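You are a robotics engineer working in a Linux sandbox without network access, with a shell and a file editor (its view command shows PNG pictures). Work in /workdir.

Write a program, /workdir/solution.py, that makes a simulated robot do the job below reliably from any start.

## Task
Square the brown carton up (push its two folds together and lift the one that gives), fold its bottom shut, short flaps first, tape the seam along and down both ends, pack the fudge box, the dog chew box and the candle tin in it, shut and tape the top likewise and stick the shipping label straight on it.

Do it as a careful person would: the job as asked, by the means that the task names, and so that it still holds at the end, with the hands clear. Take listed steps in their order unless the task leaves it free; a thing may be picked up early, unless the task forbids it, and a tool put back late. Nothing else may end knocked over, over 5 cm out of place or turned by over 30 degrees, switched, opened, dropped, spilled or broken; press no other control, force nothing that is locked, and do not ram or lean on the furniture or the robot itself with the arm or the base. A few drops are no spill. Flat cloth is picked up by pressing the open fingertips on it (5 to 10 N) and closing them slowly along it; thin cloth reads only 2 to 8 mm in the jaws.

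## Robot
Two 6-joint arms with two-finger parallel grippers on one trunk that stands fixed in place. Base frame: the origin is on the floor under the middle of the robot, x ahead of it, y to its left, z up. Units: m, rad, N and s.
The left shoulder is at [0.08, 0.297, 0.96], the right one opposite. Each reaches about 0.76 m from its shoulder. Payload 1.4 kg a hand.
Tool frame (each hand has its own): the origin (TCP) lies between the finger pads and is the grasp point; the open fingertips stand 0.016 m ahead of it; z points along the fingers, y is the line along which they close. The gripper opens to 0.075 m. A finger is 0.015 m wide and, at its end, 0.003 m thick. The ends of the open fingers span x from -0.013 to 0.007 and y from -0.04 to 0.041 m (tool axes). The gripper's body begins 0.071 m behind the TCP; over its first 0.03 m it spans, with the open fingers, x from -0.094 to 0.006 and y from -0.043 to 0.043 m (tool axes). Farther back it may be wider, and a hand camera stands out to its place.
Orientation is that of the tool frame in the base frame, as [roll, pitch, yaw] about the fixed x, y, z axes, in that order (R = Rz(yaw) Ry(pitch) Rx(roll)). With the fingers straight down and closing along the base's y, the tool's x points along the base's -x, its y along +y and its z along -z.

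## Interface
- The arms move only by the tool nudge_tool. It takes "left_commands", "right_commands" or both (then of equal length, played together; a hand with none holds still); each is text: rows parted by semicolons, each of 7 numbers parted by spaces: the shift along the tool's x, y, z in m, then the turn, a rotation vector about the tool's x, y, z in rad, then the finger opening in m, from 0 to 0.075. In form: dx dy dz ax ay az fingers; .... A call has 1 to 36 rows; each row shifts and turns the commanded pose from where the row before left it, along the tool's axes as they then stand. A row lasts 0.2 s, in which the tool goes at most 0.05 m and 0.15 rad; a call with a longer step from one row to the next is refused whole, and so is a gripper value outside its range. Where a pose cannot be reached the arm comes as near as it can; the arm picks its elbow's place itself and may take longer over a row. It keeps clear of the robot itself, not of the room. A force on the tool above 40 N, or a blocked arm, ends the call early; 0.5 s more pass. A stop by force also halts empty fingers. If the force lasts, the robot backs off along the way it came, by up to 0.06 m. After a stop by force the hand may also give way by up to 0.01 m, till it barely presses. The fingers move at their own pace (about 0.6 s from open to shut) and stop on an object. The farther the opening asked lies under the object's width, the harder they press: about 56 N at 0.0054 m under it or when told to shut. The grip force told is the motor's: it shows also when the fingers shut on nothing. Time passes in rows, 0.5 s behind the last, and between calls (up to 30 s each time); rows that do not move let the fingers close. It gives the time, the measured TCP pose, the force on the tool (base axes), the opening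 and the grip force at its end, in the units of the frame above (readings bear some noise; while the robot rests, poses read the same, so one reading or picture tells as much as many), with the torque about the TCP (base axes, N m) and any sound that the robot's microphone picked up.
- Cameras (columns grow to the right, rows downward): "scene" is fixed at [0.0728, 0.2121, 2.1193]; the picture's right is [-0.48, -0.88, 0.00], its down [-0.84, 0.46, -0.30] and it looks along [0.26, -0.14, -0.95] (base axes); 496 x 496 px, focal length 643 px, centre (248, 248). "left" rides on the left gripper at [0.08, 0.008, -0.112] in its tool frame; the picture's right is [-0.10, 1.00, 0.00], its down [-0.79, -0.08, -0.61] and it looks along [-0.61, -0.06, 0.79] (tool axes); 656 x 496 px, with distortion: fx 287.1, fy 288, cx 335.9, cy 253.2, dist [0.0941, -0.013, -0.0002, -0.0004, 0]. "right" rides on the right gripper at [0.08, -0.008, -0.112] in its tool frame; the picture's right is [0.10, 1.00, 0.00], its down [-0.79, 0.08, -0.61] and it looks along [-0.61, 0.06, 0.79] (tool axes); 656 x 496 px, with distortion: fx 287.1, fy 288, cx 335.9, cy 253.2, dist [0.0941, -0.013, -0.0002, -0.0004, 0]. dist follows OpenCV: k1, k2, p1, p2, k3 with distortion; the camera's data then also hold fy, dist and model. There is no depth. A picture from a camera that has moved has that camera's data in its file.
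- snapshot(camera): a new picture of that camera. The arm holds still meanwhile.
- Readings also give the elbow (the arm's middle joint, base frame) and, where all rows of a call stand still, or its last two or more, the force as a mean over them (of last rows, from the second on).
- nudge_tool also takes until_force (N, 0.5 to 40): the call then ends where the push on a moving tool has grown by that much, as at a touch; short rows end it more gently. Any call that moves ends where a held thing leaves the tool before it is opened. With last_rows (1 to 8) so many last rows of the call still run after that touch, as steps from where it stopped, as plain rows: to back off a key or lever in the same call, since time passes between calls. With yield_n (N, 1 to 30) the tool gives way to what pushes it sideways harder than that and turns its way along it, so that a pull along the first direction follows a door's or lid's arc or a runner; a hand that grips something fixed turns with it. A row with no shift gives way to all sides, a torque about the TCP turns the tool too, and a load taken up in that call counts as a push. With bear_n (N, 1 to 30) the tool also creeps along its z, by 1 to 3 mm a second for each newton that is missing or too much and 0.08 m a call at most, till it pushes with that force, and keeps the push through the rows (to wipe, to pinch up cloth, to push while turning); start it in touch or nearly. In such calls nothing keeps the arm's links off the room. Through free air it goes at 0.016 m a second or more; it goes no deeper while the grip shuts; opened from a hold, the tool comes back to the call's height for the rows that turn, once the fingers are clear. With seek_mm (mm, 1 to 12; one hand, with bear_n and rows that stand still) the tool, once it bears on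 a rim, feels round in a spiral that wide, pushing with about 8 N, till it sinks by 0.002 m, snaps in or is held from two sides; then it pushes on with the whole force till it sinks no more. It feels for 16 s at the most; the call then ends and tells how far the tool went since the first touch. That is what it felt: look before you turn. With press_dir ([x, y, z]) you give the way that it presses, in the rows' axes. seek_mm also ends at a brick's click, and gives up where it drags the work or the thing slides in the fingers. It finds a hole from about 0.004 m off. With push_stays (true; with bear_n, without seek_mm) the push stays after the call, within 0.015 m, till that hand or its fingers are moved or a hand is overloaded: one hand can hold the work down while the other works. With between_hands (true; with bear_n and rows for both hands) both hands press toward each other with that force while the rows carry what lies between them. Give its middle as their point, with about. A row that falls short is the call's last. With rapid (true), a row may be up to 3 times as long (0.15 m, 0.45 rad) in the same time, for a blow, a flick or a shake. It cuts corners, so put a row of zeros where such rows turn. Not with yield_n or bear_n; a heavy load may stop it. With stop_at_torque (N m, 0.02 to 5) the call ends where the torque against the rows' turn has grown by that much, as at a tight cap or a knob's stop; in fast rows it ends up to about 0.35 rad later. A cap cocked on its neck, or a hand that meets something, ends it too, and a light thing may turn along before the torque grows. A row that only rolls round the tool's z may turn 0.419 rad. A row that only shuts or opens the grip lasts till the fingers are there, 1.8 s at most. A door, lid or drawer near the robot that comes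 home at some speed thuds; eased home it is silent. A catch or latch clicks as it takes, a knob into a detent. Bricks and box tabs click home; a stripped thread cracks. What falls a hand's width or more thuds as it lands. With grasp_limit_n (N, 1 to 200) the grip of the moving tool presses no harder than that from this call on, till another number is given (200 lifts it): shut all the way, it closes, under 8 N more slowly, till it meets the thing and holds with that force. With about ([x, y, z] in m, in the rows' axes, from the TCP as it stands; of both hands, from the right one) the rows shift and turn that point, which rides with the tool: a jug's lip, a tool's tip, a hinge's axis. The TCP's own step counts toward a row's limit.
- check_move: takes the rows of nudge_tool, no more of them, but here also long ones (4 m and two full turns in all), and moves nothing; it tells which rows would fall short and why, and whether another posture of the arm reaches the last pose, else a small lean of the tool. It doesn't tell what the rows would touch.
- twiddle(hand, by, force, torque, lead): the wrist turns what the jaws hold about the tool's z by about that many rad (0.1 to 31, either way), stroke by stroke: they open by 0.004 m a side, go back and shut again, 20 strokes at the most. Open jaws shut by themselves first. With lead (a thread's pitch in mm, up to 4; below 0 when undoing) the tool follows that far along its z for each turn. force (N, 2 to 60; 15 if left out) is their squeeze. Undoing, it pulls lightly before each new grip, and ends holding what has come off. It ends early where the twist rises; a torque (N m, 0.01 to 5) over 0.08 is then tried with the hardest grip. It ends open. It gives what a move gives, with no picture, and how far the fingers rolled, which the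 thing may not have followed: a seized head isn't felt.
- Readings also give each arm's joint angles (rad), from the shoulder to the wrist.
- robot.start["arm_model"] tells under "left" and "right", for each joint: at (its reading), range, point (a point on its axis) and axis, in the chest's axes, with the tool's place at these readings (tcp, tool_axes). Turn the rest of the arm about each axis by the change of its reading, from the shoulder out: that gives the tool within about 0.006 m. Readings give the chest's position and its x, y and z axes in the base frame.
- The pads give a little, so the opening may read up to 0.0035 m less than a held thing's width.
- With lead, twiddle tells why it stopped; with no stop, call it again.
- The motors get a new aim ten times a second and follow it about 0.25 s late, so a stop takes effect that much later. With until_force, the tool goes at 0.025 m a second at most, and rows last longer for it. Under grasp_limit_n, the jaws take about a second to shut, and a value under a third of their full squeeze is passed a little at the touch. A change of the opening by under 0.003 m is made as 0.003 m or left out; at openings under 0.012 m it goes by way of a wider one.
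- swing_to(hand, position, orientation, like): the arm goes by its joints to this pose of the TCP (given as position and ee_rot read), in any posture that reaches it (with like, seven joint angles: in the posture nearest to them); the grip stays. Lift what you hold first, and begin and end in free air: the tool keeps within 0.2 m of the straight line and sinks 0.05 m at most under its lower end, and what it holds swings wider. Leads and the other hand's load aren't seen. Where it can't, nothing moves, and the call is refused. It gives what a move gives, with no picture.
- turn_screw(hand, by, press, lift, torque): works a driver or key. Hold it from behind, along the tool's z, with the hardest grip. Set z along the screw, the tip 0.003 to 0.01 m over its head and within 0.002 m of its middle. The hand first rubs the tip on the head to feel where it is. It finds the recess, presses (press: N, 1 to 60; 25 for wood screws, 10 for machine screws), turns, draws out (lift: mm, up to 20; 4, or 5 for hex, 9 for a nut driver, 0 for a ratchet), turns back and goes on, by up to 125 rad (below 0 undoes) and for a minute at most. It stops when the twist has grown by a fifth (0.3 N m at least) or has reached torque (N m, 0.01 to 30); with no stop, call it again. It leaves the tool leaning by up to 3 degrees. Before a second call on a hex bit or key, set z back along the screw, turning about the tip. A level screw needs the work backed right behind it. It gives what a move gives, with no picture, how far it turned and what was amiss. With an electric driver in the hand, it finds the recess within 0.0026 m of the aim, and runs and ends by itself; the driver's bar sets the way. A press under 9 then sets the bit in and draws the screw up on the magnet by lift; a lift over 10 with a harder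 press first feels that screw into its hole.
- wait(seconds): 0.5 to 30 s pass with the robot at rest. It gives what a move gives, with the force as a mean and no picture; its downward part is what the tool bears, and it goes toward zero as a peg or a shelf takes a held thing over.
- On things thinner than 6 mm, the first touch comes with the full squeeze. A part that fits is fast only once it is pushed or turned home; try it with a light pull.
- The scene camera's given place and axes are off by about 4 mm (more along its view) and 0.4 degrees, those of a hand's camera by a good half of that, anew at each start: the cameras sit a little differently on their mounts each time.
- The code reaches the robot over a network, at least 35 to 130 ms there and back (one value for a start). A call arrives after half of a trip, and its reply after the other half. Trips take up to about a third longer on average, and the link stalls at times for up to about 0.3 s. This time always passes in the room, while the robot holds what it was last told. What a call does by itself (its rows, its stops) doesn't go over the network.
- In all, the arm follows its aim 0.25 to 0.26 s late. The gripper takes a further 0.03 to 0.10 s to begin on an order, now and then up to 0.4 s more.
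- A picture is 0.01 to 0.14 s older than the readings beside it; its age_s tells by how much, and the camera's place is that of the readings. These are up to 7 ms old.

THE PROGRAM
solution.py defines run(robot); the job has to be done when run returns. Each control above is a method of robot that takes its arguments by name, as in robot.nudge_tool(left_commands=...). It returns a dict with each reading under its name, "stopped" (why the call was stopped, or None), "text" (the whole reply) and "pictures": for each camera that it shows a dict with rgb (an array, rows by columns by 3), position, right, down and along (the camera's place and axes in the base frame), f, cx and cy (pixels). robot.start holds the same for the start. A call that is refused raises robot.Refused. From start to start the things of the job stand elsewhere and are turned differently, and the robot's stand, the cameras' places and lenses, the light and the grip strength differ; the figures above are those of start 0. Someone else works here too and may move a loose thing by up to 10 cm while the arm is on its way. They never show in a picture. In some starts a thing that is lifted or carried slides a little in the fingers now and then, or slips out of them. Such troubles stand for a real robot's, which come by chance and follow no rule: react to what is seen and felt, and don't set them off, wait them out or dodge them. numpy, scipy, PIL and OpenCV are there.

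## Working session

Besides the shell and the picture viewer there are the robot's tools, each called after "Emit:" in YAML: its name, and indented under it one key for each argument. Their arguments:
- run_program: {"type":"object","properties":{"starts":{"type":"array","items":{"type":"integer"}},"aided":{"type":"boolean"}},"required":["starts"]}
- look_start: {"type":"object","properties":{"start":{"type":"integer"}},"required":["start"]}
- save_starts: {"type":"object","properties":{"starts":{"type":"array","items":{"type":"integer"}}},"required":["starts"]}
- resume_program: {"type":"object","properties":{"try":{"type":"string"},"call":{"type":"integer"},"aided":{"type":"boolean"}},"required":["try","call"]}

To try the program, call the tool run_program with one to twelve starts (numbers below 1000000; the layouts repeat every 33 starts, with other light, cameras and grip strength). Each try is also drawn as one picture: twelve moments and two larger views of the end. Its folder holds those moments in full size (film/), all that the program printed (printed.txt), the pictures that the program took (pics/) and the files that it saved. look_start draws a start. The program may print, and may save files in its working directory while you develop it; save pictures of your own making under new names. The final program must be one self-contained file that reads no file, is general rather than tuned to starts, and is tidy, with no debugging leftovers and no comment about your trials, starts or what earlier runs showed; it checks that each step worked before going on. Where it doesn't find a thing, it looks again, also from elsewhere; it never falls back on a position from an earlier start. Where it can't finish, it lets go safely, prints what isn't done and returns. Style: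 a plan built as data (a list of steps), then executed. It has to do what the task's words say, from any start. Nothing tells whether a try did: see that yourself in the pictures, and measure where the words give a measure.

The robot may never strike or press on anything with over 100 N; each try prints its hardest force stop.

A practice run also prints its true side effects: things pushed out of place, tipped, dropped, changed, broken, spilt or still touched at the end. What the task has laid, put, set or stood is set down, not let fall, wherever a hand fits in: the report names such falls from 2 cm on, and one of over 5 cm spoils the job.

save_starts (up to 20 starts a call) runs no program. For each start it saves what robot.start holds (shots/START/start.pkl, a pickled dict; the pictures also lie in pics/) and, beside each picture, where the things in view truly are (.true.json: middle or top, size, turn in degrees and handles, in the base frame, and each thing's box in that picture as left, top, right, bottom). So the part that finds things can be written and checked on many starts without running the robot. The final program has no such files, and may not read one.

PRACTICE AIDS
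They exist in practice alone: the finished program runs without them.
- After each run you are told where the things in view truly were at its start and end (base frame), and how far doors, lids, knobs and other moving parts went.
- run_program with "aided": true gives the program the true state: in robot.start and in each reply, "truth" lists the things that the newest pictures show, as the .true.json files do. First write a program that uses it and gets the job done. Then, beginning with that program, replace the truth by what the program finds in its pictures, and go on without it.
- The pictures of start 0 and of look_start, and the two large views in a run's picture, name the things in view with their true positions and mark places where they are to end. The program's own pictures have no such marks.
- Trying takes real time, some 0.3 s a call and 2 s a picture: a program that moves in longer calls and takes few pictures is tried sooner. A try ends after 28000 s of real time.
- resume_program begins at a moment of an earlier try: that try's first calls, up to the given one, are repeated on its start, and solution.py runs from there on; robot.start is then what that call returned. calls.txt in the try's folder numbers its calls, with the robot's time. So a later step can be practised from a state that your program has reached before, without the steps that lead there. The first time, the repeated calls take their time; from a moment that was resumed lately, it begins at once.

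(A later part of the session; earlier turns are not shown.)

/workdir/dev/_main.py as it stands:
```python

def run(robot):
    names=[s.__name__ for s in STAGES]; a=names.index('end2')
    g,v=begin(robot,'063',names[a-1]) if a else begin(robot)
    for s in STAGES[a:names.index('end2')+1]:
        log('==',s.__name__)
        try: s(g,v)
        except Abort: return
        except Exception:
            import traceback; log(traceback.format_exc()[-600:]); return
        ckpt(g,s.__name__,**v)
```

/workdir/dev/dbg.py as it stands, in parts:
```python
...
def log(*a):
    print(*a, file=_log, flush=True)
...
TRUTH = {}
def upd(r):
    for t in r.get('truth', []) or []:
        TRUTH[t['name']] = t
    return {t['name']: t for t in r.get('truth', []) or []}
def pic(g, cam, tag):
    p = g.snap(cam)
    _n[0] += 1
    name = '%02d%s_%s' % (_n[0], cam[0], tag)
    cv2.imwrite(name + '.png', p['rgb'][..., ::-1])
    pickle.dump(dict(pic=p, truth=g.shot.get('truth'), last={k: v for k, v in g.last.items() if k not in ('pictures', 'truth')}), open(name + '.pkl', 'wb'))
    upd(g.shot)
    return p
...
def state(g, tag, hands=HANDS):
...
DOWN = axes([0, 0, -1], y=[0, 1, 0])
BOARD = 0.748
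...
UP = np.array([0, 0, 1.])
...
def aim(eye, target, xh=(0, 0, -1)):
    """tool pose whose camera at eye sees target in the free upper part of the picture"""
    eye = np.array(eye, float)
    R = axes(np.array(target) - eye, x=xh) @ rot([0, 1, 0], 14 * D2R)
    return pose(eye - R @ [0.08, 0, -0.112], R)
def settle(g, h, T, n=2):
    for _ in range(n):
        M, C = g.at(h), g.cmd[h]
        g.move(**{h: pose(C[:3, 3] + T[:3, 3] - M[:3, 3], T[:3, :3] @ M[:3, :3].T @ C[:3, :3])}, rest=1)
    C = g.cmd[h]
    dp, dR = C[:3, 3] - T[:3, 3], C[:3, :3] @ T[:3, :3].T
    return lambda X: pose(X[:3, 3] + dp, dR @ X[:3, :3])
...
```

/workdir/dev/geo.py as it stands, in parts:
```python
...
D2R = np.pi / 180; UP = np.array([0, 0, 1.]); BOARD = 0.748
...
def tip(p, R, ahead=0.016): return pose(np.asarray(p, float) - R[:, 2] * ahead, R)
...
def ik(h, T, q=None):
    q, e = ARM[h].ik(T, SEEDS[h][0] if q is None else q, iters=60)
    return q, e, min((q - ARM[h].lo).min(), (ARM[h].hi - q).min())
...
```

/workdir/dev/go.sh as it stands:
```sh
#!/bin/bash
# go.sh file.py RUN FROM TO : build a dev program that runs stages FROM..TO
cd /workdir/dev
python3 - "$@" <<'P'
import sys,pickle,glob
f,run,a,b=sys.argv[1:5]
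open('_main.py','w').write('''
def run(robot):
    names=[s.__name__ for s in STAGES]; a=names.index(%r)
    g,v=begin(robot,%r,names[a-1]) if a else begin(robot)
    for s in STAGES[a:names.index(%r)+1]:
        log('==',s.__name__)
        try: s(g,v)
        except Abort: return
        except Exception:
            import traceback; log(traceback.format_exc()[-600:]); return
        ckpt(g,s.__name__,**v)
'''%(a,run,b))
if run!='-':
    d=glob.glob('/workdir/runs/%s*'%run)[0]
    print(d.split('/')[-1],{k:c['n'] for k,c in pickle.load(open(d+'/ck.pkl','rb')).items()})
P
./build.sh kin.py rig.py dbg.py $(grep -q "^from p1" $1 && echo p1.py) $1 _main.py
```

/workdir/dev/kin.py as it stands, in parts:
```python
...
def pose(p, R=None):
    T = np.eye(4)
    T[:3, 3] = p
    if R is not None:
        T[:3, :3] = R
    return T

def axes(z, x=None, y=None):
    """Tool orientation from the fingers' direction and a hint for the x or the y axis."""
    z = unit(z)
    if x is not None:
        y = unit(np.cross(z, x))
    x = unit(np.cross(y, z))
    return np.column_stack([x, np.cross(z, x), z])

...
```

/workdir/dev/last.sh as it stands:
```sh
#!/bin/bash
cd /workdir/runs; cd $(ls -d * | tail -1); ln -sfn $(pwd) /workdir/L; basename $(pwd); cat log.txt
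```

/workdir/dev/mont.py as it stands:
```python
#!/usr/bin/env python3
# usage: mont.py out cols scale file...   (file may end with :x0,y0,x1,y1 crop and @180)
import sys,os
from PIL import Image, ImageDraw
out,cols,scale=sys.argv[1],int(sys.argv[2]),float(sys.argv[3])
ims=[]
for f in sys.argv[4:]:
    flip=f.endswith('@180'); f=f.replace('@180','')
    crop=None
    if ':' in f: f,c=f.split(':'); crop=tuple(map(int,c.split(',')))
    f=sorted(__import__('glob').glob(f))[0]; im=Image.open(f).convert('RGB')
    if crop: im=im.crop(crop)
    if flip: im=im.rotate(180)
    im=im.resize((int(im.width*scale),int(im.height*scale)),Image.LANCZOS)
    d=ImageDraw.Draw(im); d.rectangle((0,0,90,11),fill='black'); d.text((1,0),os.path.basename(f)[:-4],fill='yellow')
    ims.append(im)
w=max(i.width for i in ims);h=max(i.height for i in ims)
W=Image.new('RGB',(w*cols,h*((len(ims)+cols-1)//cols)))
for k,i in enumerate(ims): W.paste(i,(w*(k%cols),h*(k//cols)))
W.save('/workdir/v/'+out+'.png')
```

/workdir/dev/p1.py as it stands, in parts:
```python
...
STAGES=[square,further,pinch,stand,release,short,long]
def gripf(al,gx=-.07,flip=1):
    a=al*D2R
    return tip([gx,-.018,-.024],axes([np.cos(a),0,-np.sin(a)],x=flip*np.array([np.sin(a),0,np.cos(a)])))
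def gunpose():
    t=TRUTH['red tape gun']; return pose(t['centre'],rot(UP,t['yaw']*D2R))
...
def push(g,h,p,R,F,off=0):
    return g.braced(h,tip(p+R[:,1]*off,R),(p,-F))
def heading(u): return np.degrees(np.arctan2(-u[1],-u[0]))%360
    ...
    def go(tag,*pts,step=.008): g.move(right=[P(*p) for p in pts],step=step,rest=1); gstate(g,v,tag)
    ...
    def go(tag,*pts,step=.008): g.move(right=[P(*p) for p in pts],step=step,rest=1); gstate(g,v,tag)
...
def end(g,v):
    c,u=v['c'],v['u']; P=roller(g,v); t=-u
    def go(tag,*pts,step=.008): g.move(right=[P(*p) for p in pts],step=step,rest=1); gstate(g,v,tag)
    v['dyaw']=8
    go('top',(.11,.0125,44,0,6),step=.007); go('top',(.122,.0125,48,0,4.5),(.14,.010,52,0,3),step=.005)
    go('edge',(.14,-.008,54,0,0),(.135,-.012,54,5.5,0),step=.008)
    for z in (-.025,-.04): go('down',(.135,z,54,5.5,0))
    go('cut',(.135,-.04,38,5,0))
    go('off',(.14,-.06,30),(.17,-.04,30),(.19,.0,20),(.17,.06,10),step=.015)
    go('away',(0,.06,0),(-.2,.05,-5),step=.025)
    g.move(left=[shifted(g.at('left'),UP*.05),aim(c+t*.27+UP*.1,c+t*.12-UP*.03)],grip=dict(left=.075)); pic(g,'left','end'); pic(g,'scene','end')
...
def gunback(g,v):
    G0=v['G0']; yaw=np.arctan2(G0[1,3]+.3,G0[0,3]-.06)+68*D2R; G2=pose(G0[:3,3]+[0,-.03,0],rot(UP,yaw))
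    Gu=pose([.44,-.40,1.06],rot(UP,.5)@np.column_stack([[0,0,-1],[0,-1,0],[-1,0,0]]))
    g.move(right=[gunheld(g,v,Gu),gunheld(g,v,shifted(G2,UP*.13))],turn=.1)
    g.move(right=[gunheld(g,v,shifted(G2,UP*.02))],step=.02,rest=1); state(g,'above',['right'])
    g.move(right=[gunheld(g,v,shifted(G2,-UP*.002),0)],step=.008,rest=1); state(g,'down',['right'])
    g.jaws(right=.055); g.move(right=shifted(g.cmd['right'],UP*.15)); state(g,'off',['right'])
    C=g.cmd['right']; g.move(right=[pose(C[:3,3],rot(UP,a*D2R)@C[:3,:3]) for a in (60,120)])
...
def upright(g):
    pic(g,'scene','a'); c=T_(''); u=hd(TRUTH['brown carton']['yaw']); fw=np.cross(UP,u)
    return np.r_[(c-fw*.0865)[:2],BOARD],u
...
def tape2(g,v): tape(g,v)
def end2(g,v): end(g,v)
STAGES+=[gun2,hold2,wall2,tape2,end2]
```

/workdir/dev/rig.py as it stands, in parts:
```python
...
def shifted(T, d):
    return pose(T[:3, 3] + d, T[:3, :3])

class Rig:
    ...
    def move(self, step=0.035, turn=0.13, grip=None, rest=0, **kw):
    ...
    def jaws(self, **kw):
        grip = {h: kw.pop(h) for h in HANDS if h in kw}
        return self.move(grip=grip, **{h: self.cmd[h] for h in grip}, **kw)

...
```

Emit:
resume_program:
  try: "063_start11"
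  call: 211
  aided: true

```text
start 11: the program ran to its end; ended at 508 s after 11 calls; force stops 0; side effects: parcel gun is still touched; picture: runs/075_start11/film.png
truly, at the start (base frame, m): brown carton middle [0.425, -0.005, 0.75], turned -90.0 degrees; fudge box middle [0.31, 0.24, 0.766], turned -86.0 degrees; brown carton inside top [0.38, -0.005, 0.836], turned -90.0 degrees; dog chew box middle [0.418, 0.236, 0.768], turned -146.0 degrees; candle tin middle [0.315, -0.355, 0.768], turned -90.0 degrees; shipping label middle [0.545, 0.26, 0.823], turned -90.0 degrees; brown carton left bottom flap middle [0.335, 0.03, 0.757], turned to 0.0 degrees (shut 90.0, open 0.0); brown carton back bottom flap middle [0.331, -0.175, 0.76], turned to 0.0 degrees (shut 90.0, open 0.0); brown carton front bottom flap middle [0.331, -0.005, 0.75], turned to 0.0 degrees (shut 90.0, open 0.0); brown carton left wall middle [0.425, 0.03, 0.757], turned to 2.0 degrees (shut 90.0, open 0.0); label feeder middle [0.571, 0.26, 0.785], turned -90.0 degrees; brown carton right bottom flap middle [0.335, -0.21, 0.753], turned to -0.0 degrees (shut 90.0, open 0.0); brown carton back wall middle [0.425, -0.175, 0.76], turned to 178.0 degrees (shut 90.0, open 0.0); brown carton left top flap middle [0.515, 0.03, 0.757], turned to 0.0 degrees (shut 90.0, open 0.0); grey packing board middle [0.45, -0.09, 0.744], turned -90.0 degrees; brown carton right wall middle [0.425, -0.21, 0.753], turned to 2.0 degrees (shut 90.0, open 0.0)
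truly, at the end (base frame, m): brown carton middle [0.482, -0.03, 0.8], turned -33.0 degrees; shipping label middle [0.545, 0.26, 0.823], turned -90.0 degrees; red tape gun middle [0.646, -0.238, 1.046], turned 146.0 degrees; brown carton left top flap middle [0.369, -0.061, 0.847], turned to 89.9 degrees (shut 90.0, open 0.0); brown carton left wall middle [0.333, -0.037, 0.8], turned to 89.9 degrees (shut 90.0, open 0.0); brown carton front top flap middle [0.459, -0.066, 0.852], turned to 88.3 degrees (shut 90.0, open 0.0); brown carton back top flap middle [0.412, -0.14, 0.851], turned to 90.2 degrees (shut 90.0, open 0.0); brown carton back wall middle [0.388, -0.176, 0.8], turned to 90.1 degrees (shut 90.0, open 0.0); grey packing board middle [0.45, -0.091, 0.744], turned -90.0 degrees; brown carton right top flap middle [0.502, -0.145, 0.847], turned to 89.9 degrees (shut 90.0, open 0.0); brown carton right wall middle [0.538, -0.169, 0.8], turned to 89.9 degrees (shut 90.0, open 0.0); carton leaflet middle [0.789, -0.159, 0.873], turned -94.0 degrees; label feeder middle [0.571, 0.26, 0.785], turned -90.0 degrees
truly, parts that move: brown carton left bottom flap turns from 90 (shut) to 0 (open) degrees: 0 at the start, 0 to 0 on the way, 0 at the end; brown carton back bottom flap turns from 90 (shut) to 0 (open) degrees: 0 at the start, 0 to 0 on the way, 0 at the end; brown carton front bottom flap turns from 90 (shut) to 0 (open) degrees: 0 at the start, 0 to 90 on the way, 90 at the end; brown carton left wall turns from 90 (shut) to 0 (open) degrees: 2 at the start, 2 to 90 on the way, 89.9 at the end; brown carton right bottom flap turns from 90 (shut) to 0 (open) degrees: -0 at the start, -0 to -0 on the way, -0 at the end; brown carton back wall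 turns from 90 (shut) to 0 (open) degrees: 178 at the start, 90 to 178 on the way, 90.1 at the end; brown carton left top flap turns from 90 (shut) to 0 (open) degrees: 0 at the start, 0 to 90 on the way, 89.9 at the end; brown carton right wall turns from 90 (shut) to 0 (open) degrees: 2 at the start, 2 to 90 on the way, 89.9 at the end
```

```bash
cd /workdir/dev; ./last.sh | cut -c1-130 | grep -v extra; cd ..; rm -f v/a.png; python3 dev/mont.py a 1 1.2 L/01l_end.png:130,0,480,300
```

```text
075_start11
resumed 483.6 483.6 0,0,0,0,0,0
== end2
top (s102 z14 x0 th45) (s105 z14 x0 th45) F(-1.4 5.3 1.4) t486 heard=rip C[481,-28,800 y-33 t90] G[297,1,1002 y-29 t89] L[545,260,
top (s144 z-11 x-9 th50) (s148 z-14 x-7 th50) F(-1.5 -2.1 1.7) t489 C[481,-29,800 y-33 t90] G[248,30,966 y-30 t86]
edge (s128 z-7 x-2 th55) (s137 z-11 x2 th55) F(5.7 1.1 -1.4) t491 G[252,31,963 y-29 t89]
down (s128 z-18 x0 th55) (s137 z-21 x3 th54) F(5.2 0.8 -0.2) t492 G[253,31,953 y-28 t90]
down (s129 z-34 x0 th55) (s138 z-38 x2 th54) F(5.3 0.9 -0.4) t494 G[253,31,937 y-28 t90]
cut (s126 z-36 x0 th40) (s137 z-40 x0 th38) F(3.4 -0.2 1.3) t496 heard=snap C[482,-30,800 y-33 t90] G[284,12,953 y-28 t89]
off (s169 z51 x-5 th10) (s178 z50 x-7 th9) F(-0.1 -2.1 1.2) t500 G[315,-3,1051 y-38 t88]
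away (s-195 z53 x2 th-5) (s-188 z57 x2 th-7) F(0.2 0.2 0.1) t504 G[646,-238,1045 y147 t91]
CKPT end2 call 222
```

View /workdir/v/a.png

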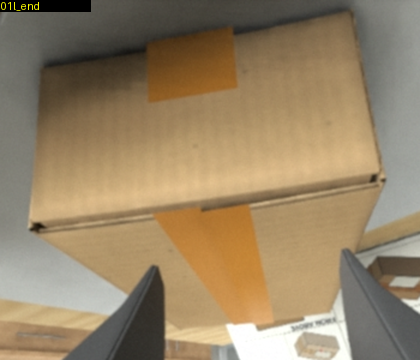

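```bash
cd /workdir/dev
python3 - <<'P'
s=open('p1.py').read()
a=s.index("    v['dyaw']=8"); b=s.index("    go('off',(.14,-.06,30)")
s=s[:a]+"""    go('top',(.11,.0125,44,0,5),step=.007); go('top',(.122,.0125,48,0,4),(.14,.010,52,0,2.5),step=.005)
    go('edge',(.14,-.008,52,0,0),(.135,-.012,52,5,0),step=.008)
    for z in (-.025,-.045): go('down',(.135,z,52,5,0))
    go('cut',(.135,-.045,36,4,0))
"""+s[b:].replace("go('off',(.14,-.06,30)","go('off',(.145,-.045,34)")
s=s.replace("def end2(g,v): end(g,v)","""def end2(g,v):
    c,u=upright(g); c[2]=BOARD+.1065; v['c'],v['u']=c,u; end(g,v)
def gunhome(g,v):
    g.move(left=[shifted(g.cmd['left'],UP*.08),pose([.35,.25,1.0],DOWN)])
    gunback(g,v); pic(g,'scene','look')
    G=gunpose(); H=gripf(90,-.06,-1); G0=v['G0']
    g.move(right=[shifted(G@H,UP*.1),shifted(G@H,UP*.05)]); g.move(right=G@H,step=.015)
    g.jaws(right=0)
    g.move(right=[shifted(G@H,UP*.02),shifted(G0@H,UP*.02),G0@H],step=.015,turn=.08); state(g,'turned',['right'])
    g.jaws(right=.055); g.move(right=shifted(g.cmd['right'],UP*.15)); state(g,'home',[]); log(G0[:3,3])
""").replace("tape2,end2]","tape2,end2,gunhome]")
open('p1.py','w').write(s)
P
./go.sh p1.py 063 end2 gunhome
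```

```text
063_start11 {'long2': 183, 'turn2': 188, 'gun2': 195, 'hold2': 199, 'wall2': 207, 'tape2': 211, 'end2': 222}
built
```

Emit:
resume_program:
  try: "063_start11"
  call: 211
  aided: true

```text
start 11: the program ran to its end; ended at 542 s after 27 calls; force stops 0; side effects: none; picture: runs/076_start11/film.png
truly, at the start (base frame, m): brown carton middle [0.425, -0.005, 0.75], turned -90.0 degrees; fudge box middle [0.31, 0.24, 0.766], turned -86.0 degrees; brown carton inside top [0.38, -0.005, 0.836], turned -90.0 degrees; dog chew box middle [0.418, 0.236, 0.768], turned -146.0 degrees; candle tin middle [0.315, -0.355, 0.768], turned -90.0 degrees; shipping label middle [0.545, 0.26, 0.823], turned -90.0 degrees; brown carton left bottom flap middle [0.335, 0.03, 0.757], turned to 0.0 degrees (shut 90.0, open 0.0); brown carton back bottom flap middle [0.331, -0.175, 0.76], turned to 0.0 degrees (shut 90.0, open 0.0); brown carton front bottom flap middle [0.331, -0.005, 0.75], turned to 0.0 degrees (shut 90.0, open 0.0); brown carton left wall middle [0.425, 0.03, 0.757], turned to 2.0 degrees (shut 90.0, open 0.0); label feeder middle [0.571, 0.26, 0.785], turned -90.0 degrees; brown carton right bottom flap middle [0.335, -0.21, 0.753], turned to -0.0 degrees (shut 90.0, open 0.0); brown carton back wall middle [0.425, -0.175, 0.76], turned to 178.0 degrees (shut 90.0, open 0.0); brown carton left top flap middle [0.515, 0.03, 0.757], turned to 0.0 degrees (shut 90.0, open 0.0); grey packing board middle [0.45, -0.09, 0.744], turned -90.0 degrees; brown carton right wall middle [0.425, -0.21, 0.753], turned to 2.0 degrees (shut 90.0, open 0.0)
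truly, at the end (base frame, m): brown carton middle [0.481, -0.029, 0.8], turned -33.0 degrees; shipping label middle [0.545, 0.26, 0.823], turned -90.0 degrees; red tape gun middle [0.443, -0.461, 0.777], turned 12.0 degrees; label feeder middle [0.571, 0.26, 0.785], turned -90.0 degrees; brown carton back wall middle [0.386, -0.174, 0.8], turned to 90.1 degrees (shut 90.0, open 0.0); brown carton left top flap middle [0.368, -0.058, 0.847], turned to 89.9 degrees (shut 90.0, open 0.0); brown carton left wall middle [0.332, -0.035, 0.8], turned to 89.9 degrees (shut 90.0, open 0.0); brown carton back top flap middle [0.41, -0.138, 0.851], turned to 90.2 degrees (shut 90.0, open 0.0); brown carton front top flap middle [0.458, -0.065, 0.852], turned to 88.3 degrees (shut 90.0, open 0.0); brown carton right top flap middle [0.5, -0.145, 0.847], turned to 89.9 degrees (shut 90.0, open 0.0); brown carton right wall middle [0.536, -0.168, 0.8], turned to 89.9 degrees (shut 90.0, open 0.0); brown carton back bottom flap middle [0.41, -0.138, 0.75], turned to 90.0 degrees (shut 90.0, open 0.0); grey packing board middle [0.45, -0.091, 0.744], turned -90.0 degrees
truly, parts that move: brown carton left bottom flap turns from 90 (shut) to 0 (open) degrees: 0 at the start, 0 to 0 on the way, 0 at the end; brown carton back bottom flap turns from 90 (shut) to 0 (open) degrees: 0 at the start, 0 to 90 on the way, 90 at the end; brown carton front bottom flap turns from 90 (shut) to 0 (open) degrees: 0 at the start, 0 to 90 on the way, 90 at the end; brown carton left wall turns from 90 (shut) to 0 (open) degrees: 2 at the start, 2 to 90 on the way, 89.9 at the end; brown carton right bottom flap turns from 90 (shut) to 0 (open) degrees: -0 at the start, -0 to -0 on the way, -0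 at the end; brown carton back wall turns from 90 (shut) to 0 (open) degrees: 178 at the start, 90 to 178 on the way, 90.1 at the end; brown carton left top flap turns from 90 (shut) to 0 (open) degrees: 0 at the start, 0 to 90 on the way, 89.9 at the end; brown carton right wall turns from 90 (shut) to 0 (open) degrees: 2 at the start, 2 to 90 on the way, 89.9 at the end
```

```bash
cd /workdir/dev; ./last.sh | cut -c1-130 | grep -v extra; cd ..; rm -f v/a.png; python3 dev/mont.py a 2 1.0 L/02l_end.png:130,0,480,300 runs/060*/01l_hover.png
```

```text
076_start11
resumed 483.6 483.6 0,0,0,0,0,0
== end2
top (s110 z15 x6 th44) (s114 z14 x9 th44) F(-1.2 4.4 2.0) t486 heard=rip C[481,-29,800 y-33 t90] G[288,-2,1003 y-31 t90] L[545,260
top (s144 z-6 x-5 th51) (s148 z-8 x-2 th51) F(-1.2 -1.4 1.1) t489 G[243,21,971 y-33 t87]
edge (s129 z-5 x-1 th53) (s138 z-9 x3 th53) F(5.5 1.8 -1.2) t491 heard=rip G[249,19,968 y-32 t89]
down (s129 z-17 x0 th53) (s136 z-20 x3 th53) F(5.1 1.6 -0.5) t492 heard=rip G[251,19,957 y-32 t90]
down (s129 z-37 x0 th53) (s136 z-40 x3 th53) F(5.3 1.7 -0.8) t494 heard=rip G[251,19,937 y-32 t90]
cut (s129 z-41 x2 th37) (s139 z-43 x5 th37) F(2.6 -0.0 1.4) t496 heard=snap G[280,0,952 y-31 t90]
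off (s169 z54 x-5 th10) (s175 z53 x-5 th10) F(-0.2 -0.5 -0.7) t500 G[304,-21,1054 y-41 t88]
away (s-196 z53 x3 th-5) (s-189 z57 x5 th-7) F(0.2 0.3 0.3) t504 G[648,-237,1045 y141 t91]
CKPT end2 call 223
== gunhome
above t521 G[443,-498,802 y44 t2] |r 418,-550,794 e-7,-3,-13 r-2,3,0 F0,-1,-4 w21.7
down t523 G[438,-496,777 y44 t1] |r 413,-548,769 e0,1,2 r0,0,0 F-1,0,1 w21.7
off t526 G[438,-497,777 y44 t0] |r 414,-548,910 e2,1,-7 r0,1,0 F3,-2,-1 w54.8
  lean right 412,-549,917 0mm 10deg
turned t539 G[443,-462,777 y12 t0] |r 387,-492,775 e4,2,6 r0,0,1 F0,1,4 w21.7
home t542 G[443,-461,777 y12 t0]
[ 0.439 -0.466  0.777]
CKPT gunhome call 238
```

View /workdir/v/a.png

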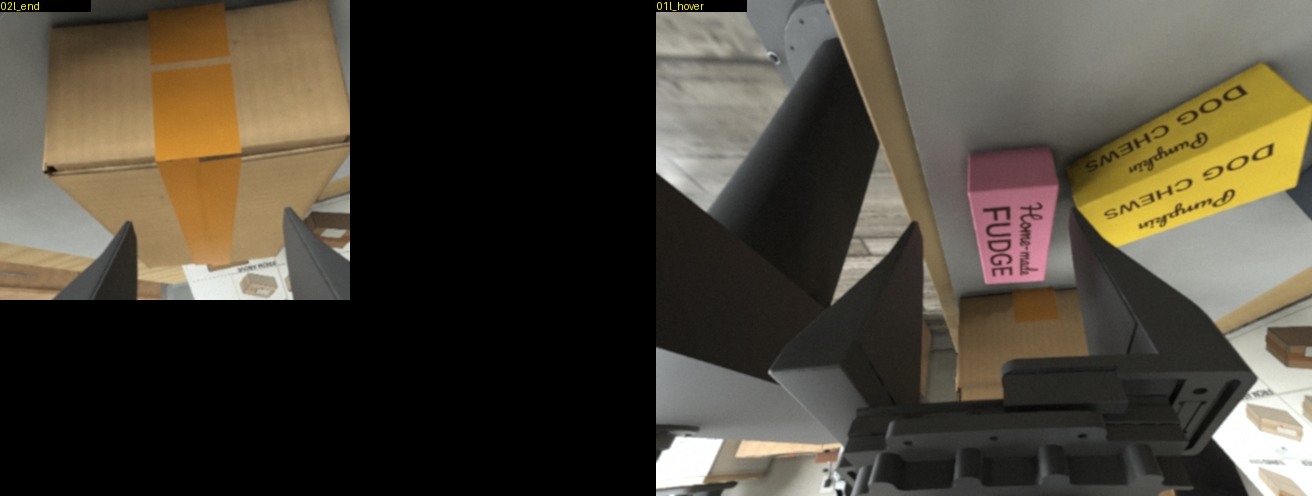

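```bash
cd /workdir/dev
cat > e17.py <<'P'
from p1 import *
def peek(g,v):
    t=TRUTH['shipping label']; log(t); log(TRUTH['label feeder']); c=np.array(t['centre'])
    g.move(left=aim(c+[-.13,0,.2],c,(-1,0,0)),grip=dict(left=.075),rest=1); pic(g,'left','a')
    g.move(left=aim(c+[-.12,-.15,.03],c+[-.04,0,-.01],(0,0,-1)),rest=1); pic(g,'left','b')
    g.move(left=[shifted(g.cmd['left'],UP*.15),aim([.52,-.02,1.06],[.79,-.16,.87],(0,0,-1))],rest=1); pic(g,'left','c')
STAGES+=[peek]
P
./go.sh e17.py 076 peek peek
```

```text
076_start11 {'end2': 223, 'gunhome': 238}
built
```

Emit:
resume_program:
  try: "076_start11"
  call: 238
  aided: true

```text
start 11: the program ran to its end; ended at 552 s after 6 calls; force stops 0; side effects: none; picture: runs/077_start11/film.png
truly, at the start (base frame, m): brown carton middle [0.425, -0.005, 0.75], turned -90.0 degrees; fudge box middle [0.31, 0.24, 0.766], turned -86.0 degrees; brown carton inside top [0.38, -0.005, 0.836], turned -90.0 degrees; dog chew box middle [0.418, 0.236, 0.768], turned -146.0 degrees; candle tin middle [0.315, -0.355, 0.768], turned -90.0 degrees; shipping label middle [0.545, 0.26, 0.823], turned -90.0 degrees; brown carton left bottom flap middle [0.335, 0.03, 0.757], turned to 0.0 degrees (shut 90.0, open 0.0); brown carton back bottom flap middle [0.331, -0.175, 0.76], turned to 0.0 degrees (shut 90.0, open 0.0); brown carton front bottom flap middle [0.331, -0.005, 0.75], turned to 0.0 degrees (shut 90.0, open 0.0); brown carton left wall middle [0.425, 0.03, 0.757], turned to 2.0 degrees (shut 90.0, open 0.0); label feeder middle [0.571, 0.26, 0.785], turned -90.0 degrees; brown carton right bottom flap middle [0.335, -0.21, 0.753], turned to -0.0 degrees (shut 90.0, open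 0.0); brown carton back wall middle [0.425, -0.175, 0.76], turned to 178.0 degrees (shut 90.0, open 0.0); brown carton left top flap middle [0.515, 0.03, 0.757], turned to 0.0 degrees (shut 90.0, open 0.0); grey packing board middle [0.45, -0.09, 0.744], turned -90.0 degrees; brown carton right wall middle [0.425, -0.21, 0.753], turned to 2.0 degrees (shut 90.0, open 0.0)
truly, at the end (base frame, m): brown carton middle [0.481, -0.029, 0.8], turned -33.0 degrees; shipping label middle [0.545, 0.26, 0.823], turned -90.0 degrees; red tape gun middle [0.443, -0.461, 0.777], turned 12.0 degrees; brown carton right top flap middle [0.5, -0.145, 0.847], turned to 89.9 degrees (shut 90.0, open 0.0); brown carton front top flap middle [0.458, -0.065, 0.852], turned to 88.3 degrees (shut 90.0, open 0.0); brown carton right wall middle [0.536, -0.168, 0.8], turned to 89.9 degrees (shut 90.0, open 0.0); carton leaflet middle [0.789, -0.159, 0.873], turned -94.0 degrees; brown carton back top flap middle [0.41, -0.138, 0.851], turned to 90.2 degrees (shut 90.0, open 0.0); brown carton left top flap middle [0.368, -0.058, 0.847], turned to 89.9 degrees (shut 90.0, open 0.0); grey packing board middle [0.45, -0.091, 0.744], turned -90.0 degrees; brown carton back wall middle [0.386, -0.174, 0.8], turned to 90.1 degrees (shut 90.0, open 0.0); brown carton back bottom flap middle [0.41, -0.138, 0.75], turned to 90.0 degrees (shut 90.0, open 0.0); brown carton left wall middle [0.332, -0.035, 0.8], turned to 89.9 degrees (shut 90.0, open 0.0); label feeder middle [0.571, 0.26, 0.785], turned -90.0 degrees
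truly, parts that move: brown carton left bottom flap turns from 90 (shut) to 0 (open) degrees: 0 at the start, 0 to 0 on the way, 0 at the end; brown carton back bottom flap turns from 90 (shut) to 0 (open) degrees: 0 at the start, 0 to 90 on the way, 90 at the end; brown carton front bottom flap turns from 90 (shut) to 0 (open) degrees: 0 at the start, 0 to 90 on the way, 90 at the end; brown carton left wall turns from 90 (shut) to 0 (open) degrees: 2 at the start, 2 to 90 on the way, 89.9 at the end; brown carton right bottom flap turns from 90 (shut) to 0 (open) degrees: -0 at the start, -0 to -0 on the way, -0 at the end; brown carton back wall turns from 90 (shut) to 0 (open) degrees: 178 at the start, 90 to 178 on the way, 90.1 at the end; brown carton left top flap turns from 90 (shut) to 0 (open) degrees: 0 at the start, 0 to 90 on the way, 89.9 at the end; brown carton right wall turns from 90 (shut) to 0 (open) degrees: 2 at the start, 2 to 90 on the way, 89.9 at the end
```

```bash
cd /workdir/dev; ./last.sh | cut -c1-330 | grep -v extra; cd ..; rm -f v/a.png; python3 dev/mont.py a 2 1.0 L/01l_a.png L/02l_b.png L/03l_c.png
```

```text
077_start11
resumed 542.3 542.3 0,0,0,0,0,0
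== peek
{'name': 'shipping label', 'centre': [0.545, 0.26, 0.823], 'size': [0.076, 0.114, 0.0], 'yaw': -90.0, 'tilt': 0, 'foot_top_z': [0.822, 0.824]}
{'name': 'label feeder', 'centre': [0.571, 0.26, 0.785], 'size': [0.12, 0.118, 0.075], 'yaw': -90.0, 'tilt': 0, 'foot_top_z': [0.748, 0.823]}
  lean left 640,-82,1035 15mm 20deg
CKPT peek call 244
```

View /workdir/v/a.png

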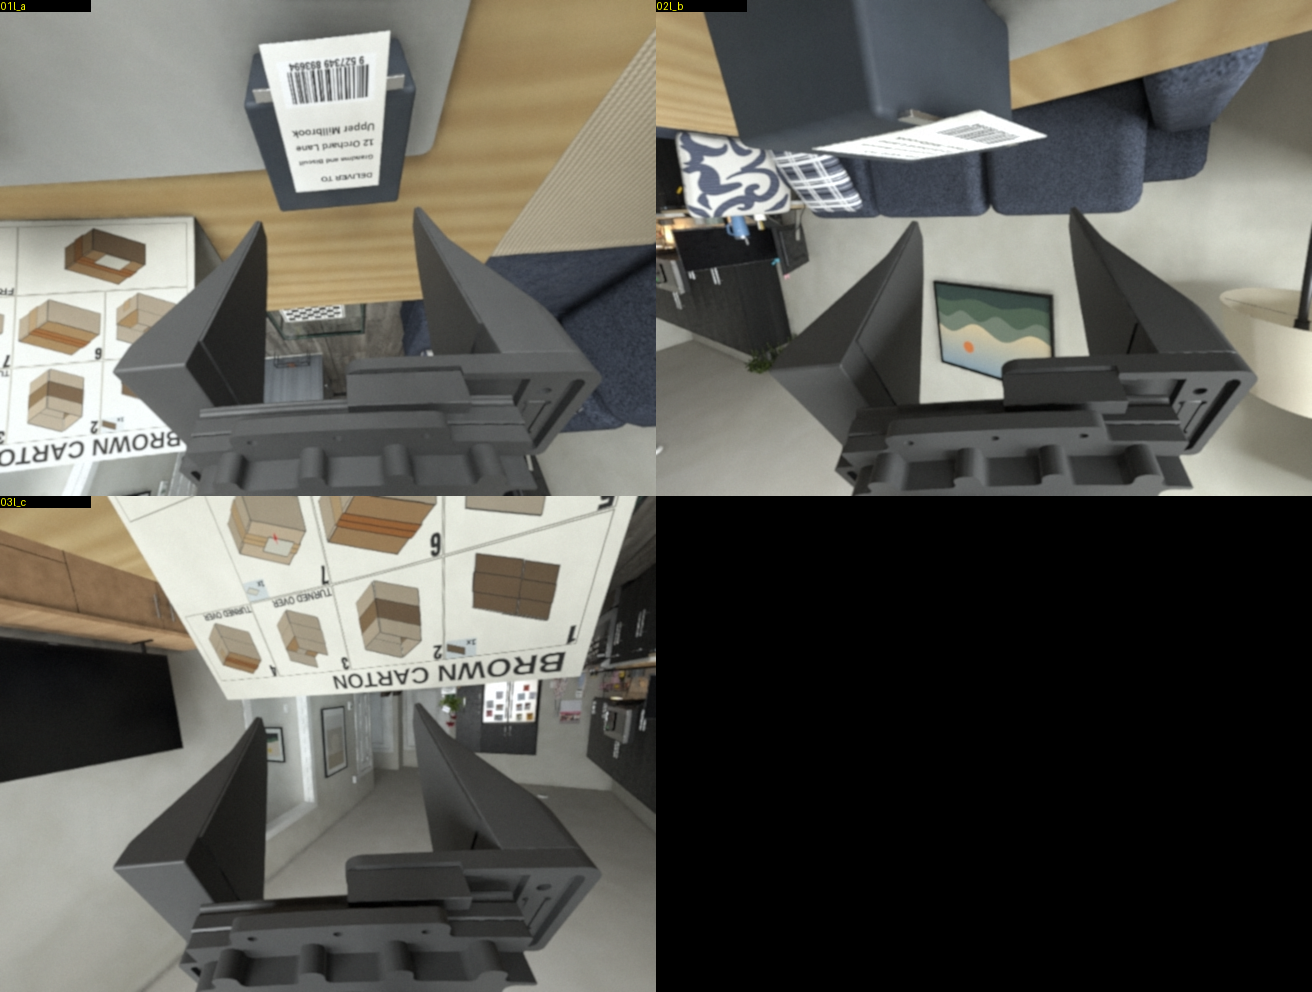

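```bash
cd /workdir/dev; cat > t17.py <<'P'
from geo import *
def hd(b): return np.array([np.cos(b*D2R),np.sin(b*D2R),0])
def lean(d,p): return d*np.cos(p*D2R)-UP*np.sin(p*D2R)
def minp(p,b,sg):
    for pit in range(-10,60,3):
        q,e,m=ik('left',tip(p,axes(lean(hd(b),pit),y=UP*sg)))
        if e<5e-4 and m>.05: return pit
    return 99
for x in (.42,.45,.5,.55,.6):
    for y in (.16,.38):
        print(x,y,[(b,minp(np.array([x,y,.823]),b,1),minp(np.array([x,y,.823]),b,-1)) for b in (-45,-20,0,20,45)])
for p in ((.41,-.03,.86),(.37,-.1,.86)):
    print(p,[(b,minp(np.array(p),b,1),minp(np.array(p),b,-1)) for b in (-80,-55,-35,-10,10)])
P
python3 t17.py; python3 - <<'P'
import json,glob
for s in range(33):
    T={t['name']:t for f in glob.glob('/workdir/shots/%d/pics/*.true.json'%s) for t in (lambda j: j if isinstance(j,list) else j.get('things',j))(json.load(open(f)))}
    print(s,[ (n[:5],T[n]['centre'][:2],T[n].get('yaw')) for n in ('shipping label',) if n in T],end=' ')
P
```

```text
0.42 0.16 [(-45, 23, 17), (-20, 23, 23), (0, 17, 23), (20, 8, 14), (45, 5, 99)]
0.42 0.38 [(-45, 99, 5), (-20, 20, 11), (0, 26, 23), (20, 23, 26), (45, 11, 20)]
0.45 0.16 [(-45, 20, 14), (-20, 23, 23), (0, 17, 23), (20, 8, 14), (45, 5, 99)]
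0.45 0.38 [(-45, 99, 2), (-20, 20, 11), (0, 23, 20), (20, 20, 23), (45, 11, 17)]
0.5 0.16 [(-45, 17, 8), (-20, 17, 17), (0, 14, 17), (20, 5, 11), (45, 5, 2)]
0.5 0.38 [(-45, 5, 2), (-20, 17, 8), (0, 20, 17), (20, 17, 20), (45, 8, 14)]
0.55 0.16 [(-45, 11, 5), (-20, 14, 11), (0, 8, 14), (20, 2, 8), (45, -1, 2)]
0.55 0.38 [(-45, 5, -1), (-20, 11, 5), (0, 14, 11), (20, 11, 14), (45, 2, 11)]
0.6 0.16 [(-45, 5, -1), (-20, 8, 5), (0, 5, 8), (20, -1, 5), (45, -4, -1)]
0.6 0.38 [(-45, 2, -4), (-20, 8, 2), (0, 8, 8), (20, 5, 8), (45, -1, 5)]
(0.41, -0.03, 0.86) [(-80, 8, 2), (-55, 14, 11), (-35, 11, 14), (-10, 2, 8), (10, -1, 2)]
(0.37, -0.1, 0.86) [(-80, 8, 2), (-55, 11, 8), (-35, 5, 11), (-10, -1, 5), (10, -1, 2)]
0 [('shipp', [0.591, 0.287], -89.0)] 1 [('shipp', [0.595, 0.36], -90.0)] 2 [('shipp', [0.545, 0.31], -90.0)] 3 [('shipp', [0.49, 0.277], -89.0)] 4 [('shipp', [0.542, 0.318], -89.0)] 5 [('shipp', [0.492, 0.323], -89.0)] 6 [('shipp', [0.59, 0.219], -90.0)] 7 [('shipp', [0.645, 0.31], -90.0)] 8 [('shipp', [0.541, 0.208], -90.0)] 9 [('shipp', [0.589, 0.382], -89.0)] 10 [('shipp', [0.645, 0.31], -90.0)] 11 [('shipp', [0.545, 0.26], -90.0)] 12 [('shipp', [0.64, 0.183], -89.0)] 13 [('shipp', [0.593, 0.333], -91.0)] 14 [('shipp', [0.545, 0.21], -90.0)] 15 [('shipp', [0.644, 0.205], -90.0)] 16 [('shipp', [0.488, 0.299], -89.0)] 17 [('shipp', [0.545, 0.26], -90.0)] 18 [('shipp', [0.543, 0.351], -89.0)] 19 [('shipp', [0.645, 0.31], -90.0)] 20 [('shipp', [0.545, 0.21], -90.0)] 21 [('shipp', [0.595, 0.16], -90.0)] 22 [('shipp', [0.593, 0.204], -89.0)] 23 [('shipp', [0.595, 0.36], -90.0)] 24 [('shipp', [0.543, 0.311], -89.0)] 25 [('shipp', [0.545, 0.21], -90.0)] 26 [('shipp', [0.537, 0.257], -89.0)] 27 [('shipp', [0.544, 0.179], -89.0)] 28 [('shipp', [0.595, 0.31], -90.0)] 29 [('shipp',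 [0.541, 0.328], -89.0)] 30 [('shipp', [0.544, 0.349], -89.0)] 31 [('shipp', [0.541, 0.183], -89.0)] 32 [('shipp', [0.64, 0.309], -90.0)] 
```

```bash
cd /workdir/dev; cat > e17.py <<'P'
from p1 import *
def lab(g):
    t=upd(g.shot).get('shipping label'); log({k:v for k,v in (t or {}).items() if k not in('name','size')})
def take(g,v):
    c=np.array(TRUTH['shipping label']['centre']); d=hd(0); R=axes(lean(d,18),y=-UP)
    p=c-d*(.057-.016); T=tip(p-UP*.003,R)
    g.move(left=[shifted(T,-d*.06+UP*.1),shifted(T,-d*.035+UP*.008)],grip=dict(left=.03),rest=1)
    fix=settle(g,'left',shifted(T,-d*.035+UP*.008),2); state(g,'pre',['left']); pic(g,'left','pre')
    g.move(left=fix(T),step=.01,rest=1); state(g,'in',['left']); pic(g,'left','in')
    g.jaws(left=0); state(g,'shut',['left']); pic(g,'left','shut'); lab(g)
    g.move(left=fix(shifted(T,UP*.015-d*.005)),step=.005,rest=1); state(g,'up',['left']); pic(g,'left','up'); lab(g)
    g.move(left=fix(shifted(T,UP*.06-d*.03)),step=.01,rest=1); state(g,'up',['left']); pic(g,'left','up'); lab(g)
    g.move(left=fix(shifted(T,UP*.13-d*.05)),step=.02,rest=1); state(g,'up',['left']); pic(g,'left','up'); lab(g)
STAGES+=[take]
P
./go.sh e17.py 076 take take
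```

```text
076_start11 {'end2': 223, 'gunhome': 238}
built
```

Emit:
resume_program:
  try: "076_start11"
  call: 238
  aided: true

```text
start 11: the program ran to its end; ended at 557 s after 14 calls; force stops 0; side effects: parcel label is still touched; picture: runs/078_start11/film.png
truly, at the start (base frame, m): brown carton middle [0.425, -0.005, 0.75], turned -90.0 degrees; fudge box middle [0.31, 0.24, 0.766], turned -86.0 degrees; brown carton inside top [0.38, -0.005, 0.836], turned -90.0 degrees; dog chew box middle [0.418, 0.236, 0.768], turned -146.0 degrees; candle tin middle [0.315, -0.355, 0.768], turned -90.0 degrees; shipping label middle [0.545, 0.26, 0.823], turned -90.0 degrees; brown carton left bottom flap middle [0.335, 0.03, 0.757], turned to 0.0 degrees (shut 90.0, open 0.0); brown carton back bottom flap middle [0.331, -0.175, 0.76], turned to 0.0 degrees (shut 90.0, open 0.0); brown carton front bottom flap middle [0.331, -0.005, 0.75], turned to 0.0 degrees (shut 90.0, open 0.0); brown carton left wall middle [0.425, 0.03, 0.757], turned to 2.0 degrees (shut 90.0, open 0.0); label feeder middle [0.571, 0.26, 0.785], turned -90.0 degrees; brown carton right bottom flap middle [0.335, -0.21, 0.753], turned to -0.0 degrees (shut 90.0, open 0.0); brown carton back wall middle [0.425, -0.175, 0.76], turned to 178.0 degrees (shut 90.0, open 0.0); brown carton left top flap middle [0.515, 0.03, 0.757], turned to 0.0 degrees (shut 90.0, open 0.0); grey packing board middle [0.45, -0.09, 0.744], turned -90.0 degrees; brown carton right wall middle [0.425, -0.21, 0.753], turned to 2.0 degrees (shut 90.0, open 0.0)
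truly, at the end (base frame, m): brown carton middle [0.482, -0.029, 0.8], turned -33.0 degrees; shipping label middle [0.486, 0.261, 0.92], turned -89.0 degrees; red tape gun middle [0.443, -0.461, 0.777], turned 12.0 degrees; label feeder middle [0.572, 0.26, 0.785], turned -90.0 degrees; brown carton back wall middle [0.386, -0.174, 0.8], turned to 90.1 degrees (shut 90.0, open 0.0); brown carton front top flap middle [0.458, -0.065, 0.852], turned to 88.3 degrees (shut 90.0, open 0.0); brown carton left top flap middle [0.368, -0.058, 0.847], turned to 89.9 degrees (shut 90.0, open 0.0); brown carton left wall middle [0.332, -0.035, 0.8], turned to 89.9 degrees (shut 90.0, open 0.0); brown carton back top flap middle [0.41, -0.138, 0.851], turned to 90.1 degrees (shut 90.0, open 0.0); brown carton right top flap middle [0.5, -0.145, 0.847], turned to 89.9 degrees (shut 90.0, open 0.0); brown carton right wall middle [0.536, -0.168, 0.8], turned to 89.9 degrees (shut 90.0, open 0.0); brown carton back bottom flap middle [0.41, -0.138, 0.75], turned to 90.0 degrees (shut 90.0, open 0.0); grey packing board middle [0.451, -0.091, 0.744], turned -90.0 degrees
truly, parts that move: brown carton left bottom flap turns from 90 (shut) to 0 (open) degrees: 0 at the start, 0 to 0 on the way, 0 at the end; brown carton back bottom flap turns from 90 (shut) to 0 (open) degrees: 0 at the start, 0 to 90 on the way, 90 at the end; brown carton front bottom flap turns from 90 (shut) to 0 (open) degrees: 0 at the start, 0 to 0 on the way, 0 at the end; brown carton left wall turns from 90 (shut) to 0 (open) degrees: 2 at the start, 2 to 89.9 on the way, 89.9 at the end; brown carton right bottom flap turns from 90 (shut) to 0 (open) degrees: -0 at the start, -0 to -0 on the way,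 -0 at the end; brown carton back wall turns from 90 (shut) to 0 (open) degrees: 178 at the start, 90.1 to 178 on the way, 90.1 at the end; brown carton left top flap turns from 90 (shut) to 0 (open) degrees: 0 at the start, 0 to 89.9 on the way, 89.9 at the end; brown carton right wall turns from 90 (shut) to 0 (open) degrees: 2 at the start, 2 to 89.9 on the way, 89.9 at the end
```

```bash
cd /workdir/dev; ./last.sh | cut -c1-230 ; cd ..; rm -f v/a.png; python3 dev/mont.py a 3 0.8 L/0?l_*.png
```

```text
078_start11
resumed 542.3 542.3 0,0,0,0,0,0
== take
  lean left 454,260,833 0mm 2deg
  lean left 455,261,834 0mm 2deg
  lean left 455,262,835 0mm 2deg
pre t549 C[481,-29,800 y-33 t90] G[443,-461,777 y12 t0] L[545,260,823 y-90 t0] bb=90 bt=90 ft=88 lt=90 rt=90 W=90 |l 454,261,832 e-1,-1,-4 r0,0,0 F-1,-1,0 w30.0
in t550 |l 488,261,828 e-2,-1,1 r0,0,0 F-1,0,2 w30.0
shut t551 L[547,260,829 y-90 t0] |l 490,260,836 e0,-2,9 r0,-2,0 F-2,0,2 w0.3
{'centre': [0.547, 0.26, 0.829], 'yaw': -90.0, 'tilt': 0, 'foot_top_z': [0.823, 0.835]}
up t553 L[542,260,831 y-90 t2] |l 485,261,840 e0,-1,-3 r0,0,0 F0,0,-1 w0.3
{'centre': [0.542, 0.26, 0.831], 'yaw': -90.0, 'tilt': 2, 'foot_top_z': [0.823, 0.838]}
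up t555 L[508,260,854 y-89 t35] |l 459,261,885 e-1,-1,-3 r0,0,0 F1,-1,-2 w0.3
{'centre': [0.508, 0.26, 0.854], 'yaw': -89.0, 'tilt': 35, 'foot_top_z': [0.824, 0.884]}
up t556 L[486,261,920 y-89 t36] |l 438,262,951 e-2,0,-6 r0,0,0 F1,-2,-2 w0.3
{'centre': [0.486, 0.261, 0.92], 'yaw': -89.0, 'tilt': 36, 'foot_top_z': [0.89, 0.951]}
CKPT take call 252
```

View /workdir/v/a.png

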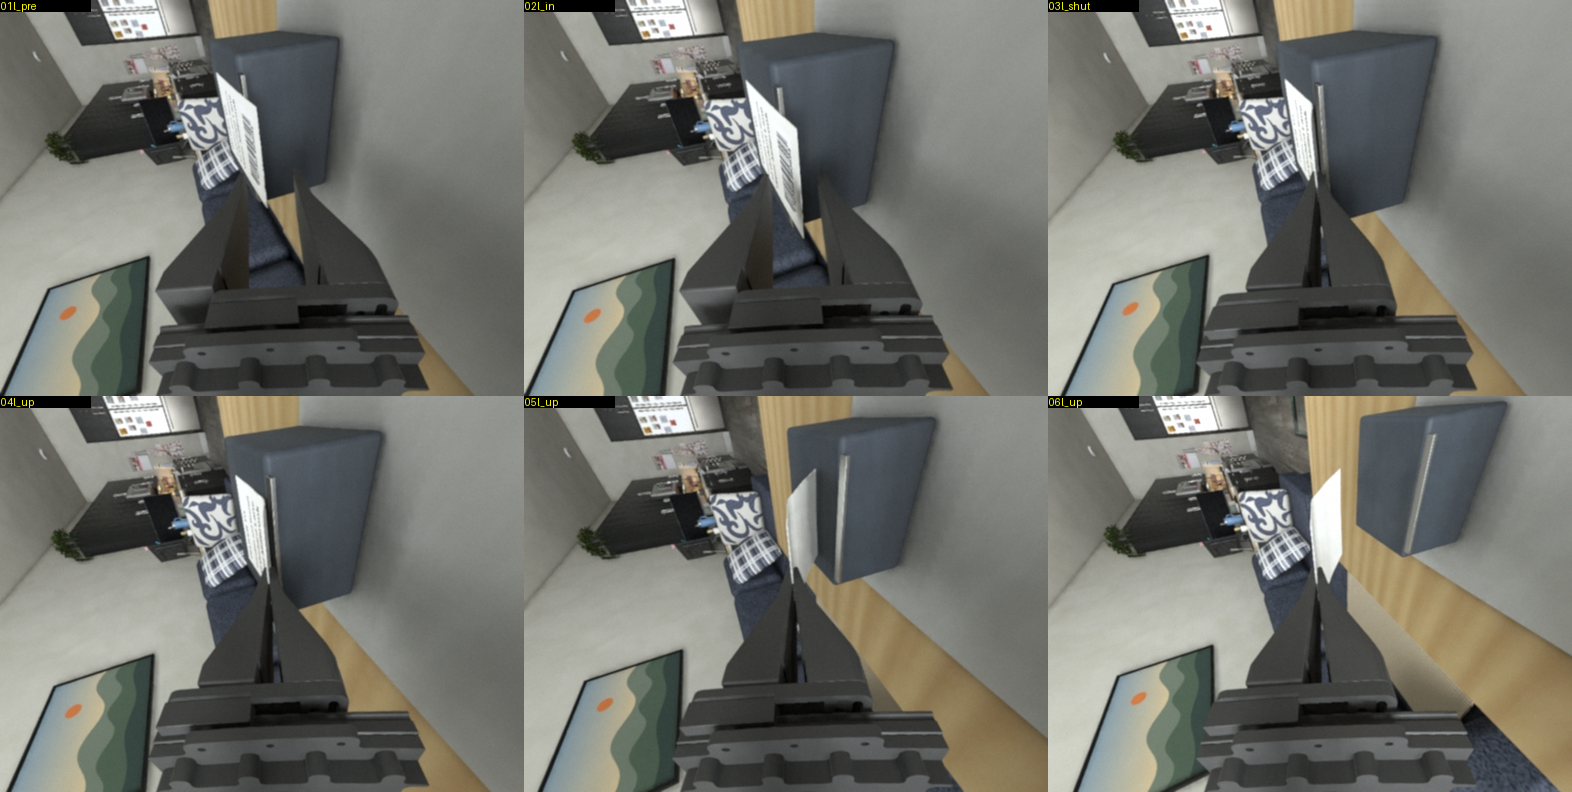

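```bash
cd /workdir/dev; cat >> e17.py <<'P'
def stick(g,v):
    c,u=upright(g); fw=np.cross(UP,u); m=c+fw*.040+UP*.107; R=axes(lean(u,18),y=-UP); log(m,heading(-u))
    def L(h): return tip(m+u*(.057-np.sqrt(.098**2-min(h,.056)**2))+UP*(h+.003),R)
    RR=axes(lean(hd(90),60),x=-hd(90))
    def F(s,z,f=0,x=0): return push(g,'right',m+u*s+fw*x+UP*z,RR,-UP*f)
    g.move(left=[shifted(L(.12),-u*.03),L(.075)],right=[pose([.36,-.33,1.02],DOWN),aim(m-fw*.2+u*.1+UP*.1,m)],grip=dict(right=.075),rest=1)
    fix=settle(g,'left',L(.075),1); state(g,'above',['left']); pic(g,'right','above'); lab(g)
    g.move(left=[fix(L(h)) for h in (.056,.045,.03)],step=.006,rest=1); state(g,'touch',['left']); pic(g,'right','touch'); lab(g)
    g.move(left=[fix(L(h)) for h in (.015,0)],step=.006,rest=1); state(g,'down',['left']); pic(g,'right','down'); lab(g)
    g.move(right=[F(.02,.08),F(.02,.02)],grip=dict(right=0)); g.move(right=F(.02,0,6),step=.008,rest=1); state(g,'press')
    g.jaws(left=.012); state(g,'open',['left']); pic(g,'left','open'); lab(g)
    g.move(left=[shifted(g.cmd['left'],-u*.03+UP*.006),shifted(g.cmd['left'],-u*.08+UP*.03)],step=.008,rest=1); state(g,'out',['left']); pic(g,'left','out'); lab(g)
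    g.move(right=[F(.02,.03),F(.02,.1),aim(m-fw*.2+u*.1+UP*.1,m)],grip=dict(right=.075),rest=1); pic(g,'right','off'); lab(g)
    v['m']=m; v['u']=u
STAGES+=[stick]
P
./go.sh e17.py 078 stick stick
```

```text
078_start11 {'take': 252}
built
```

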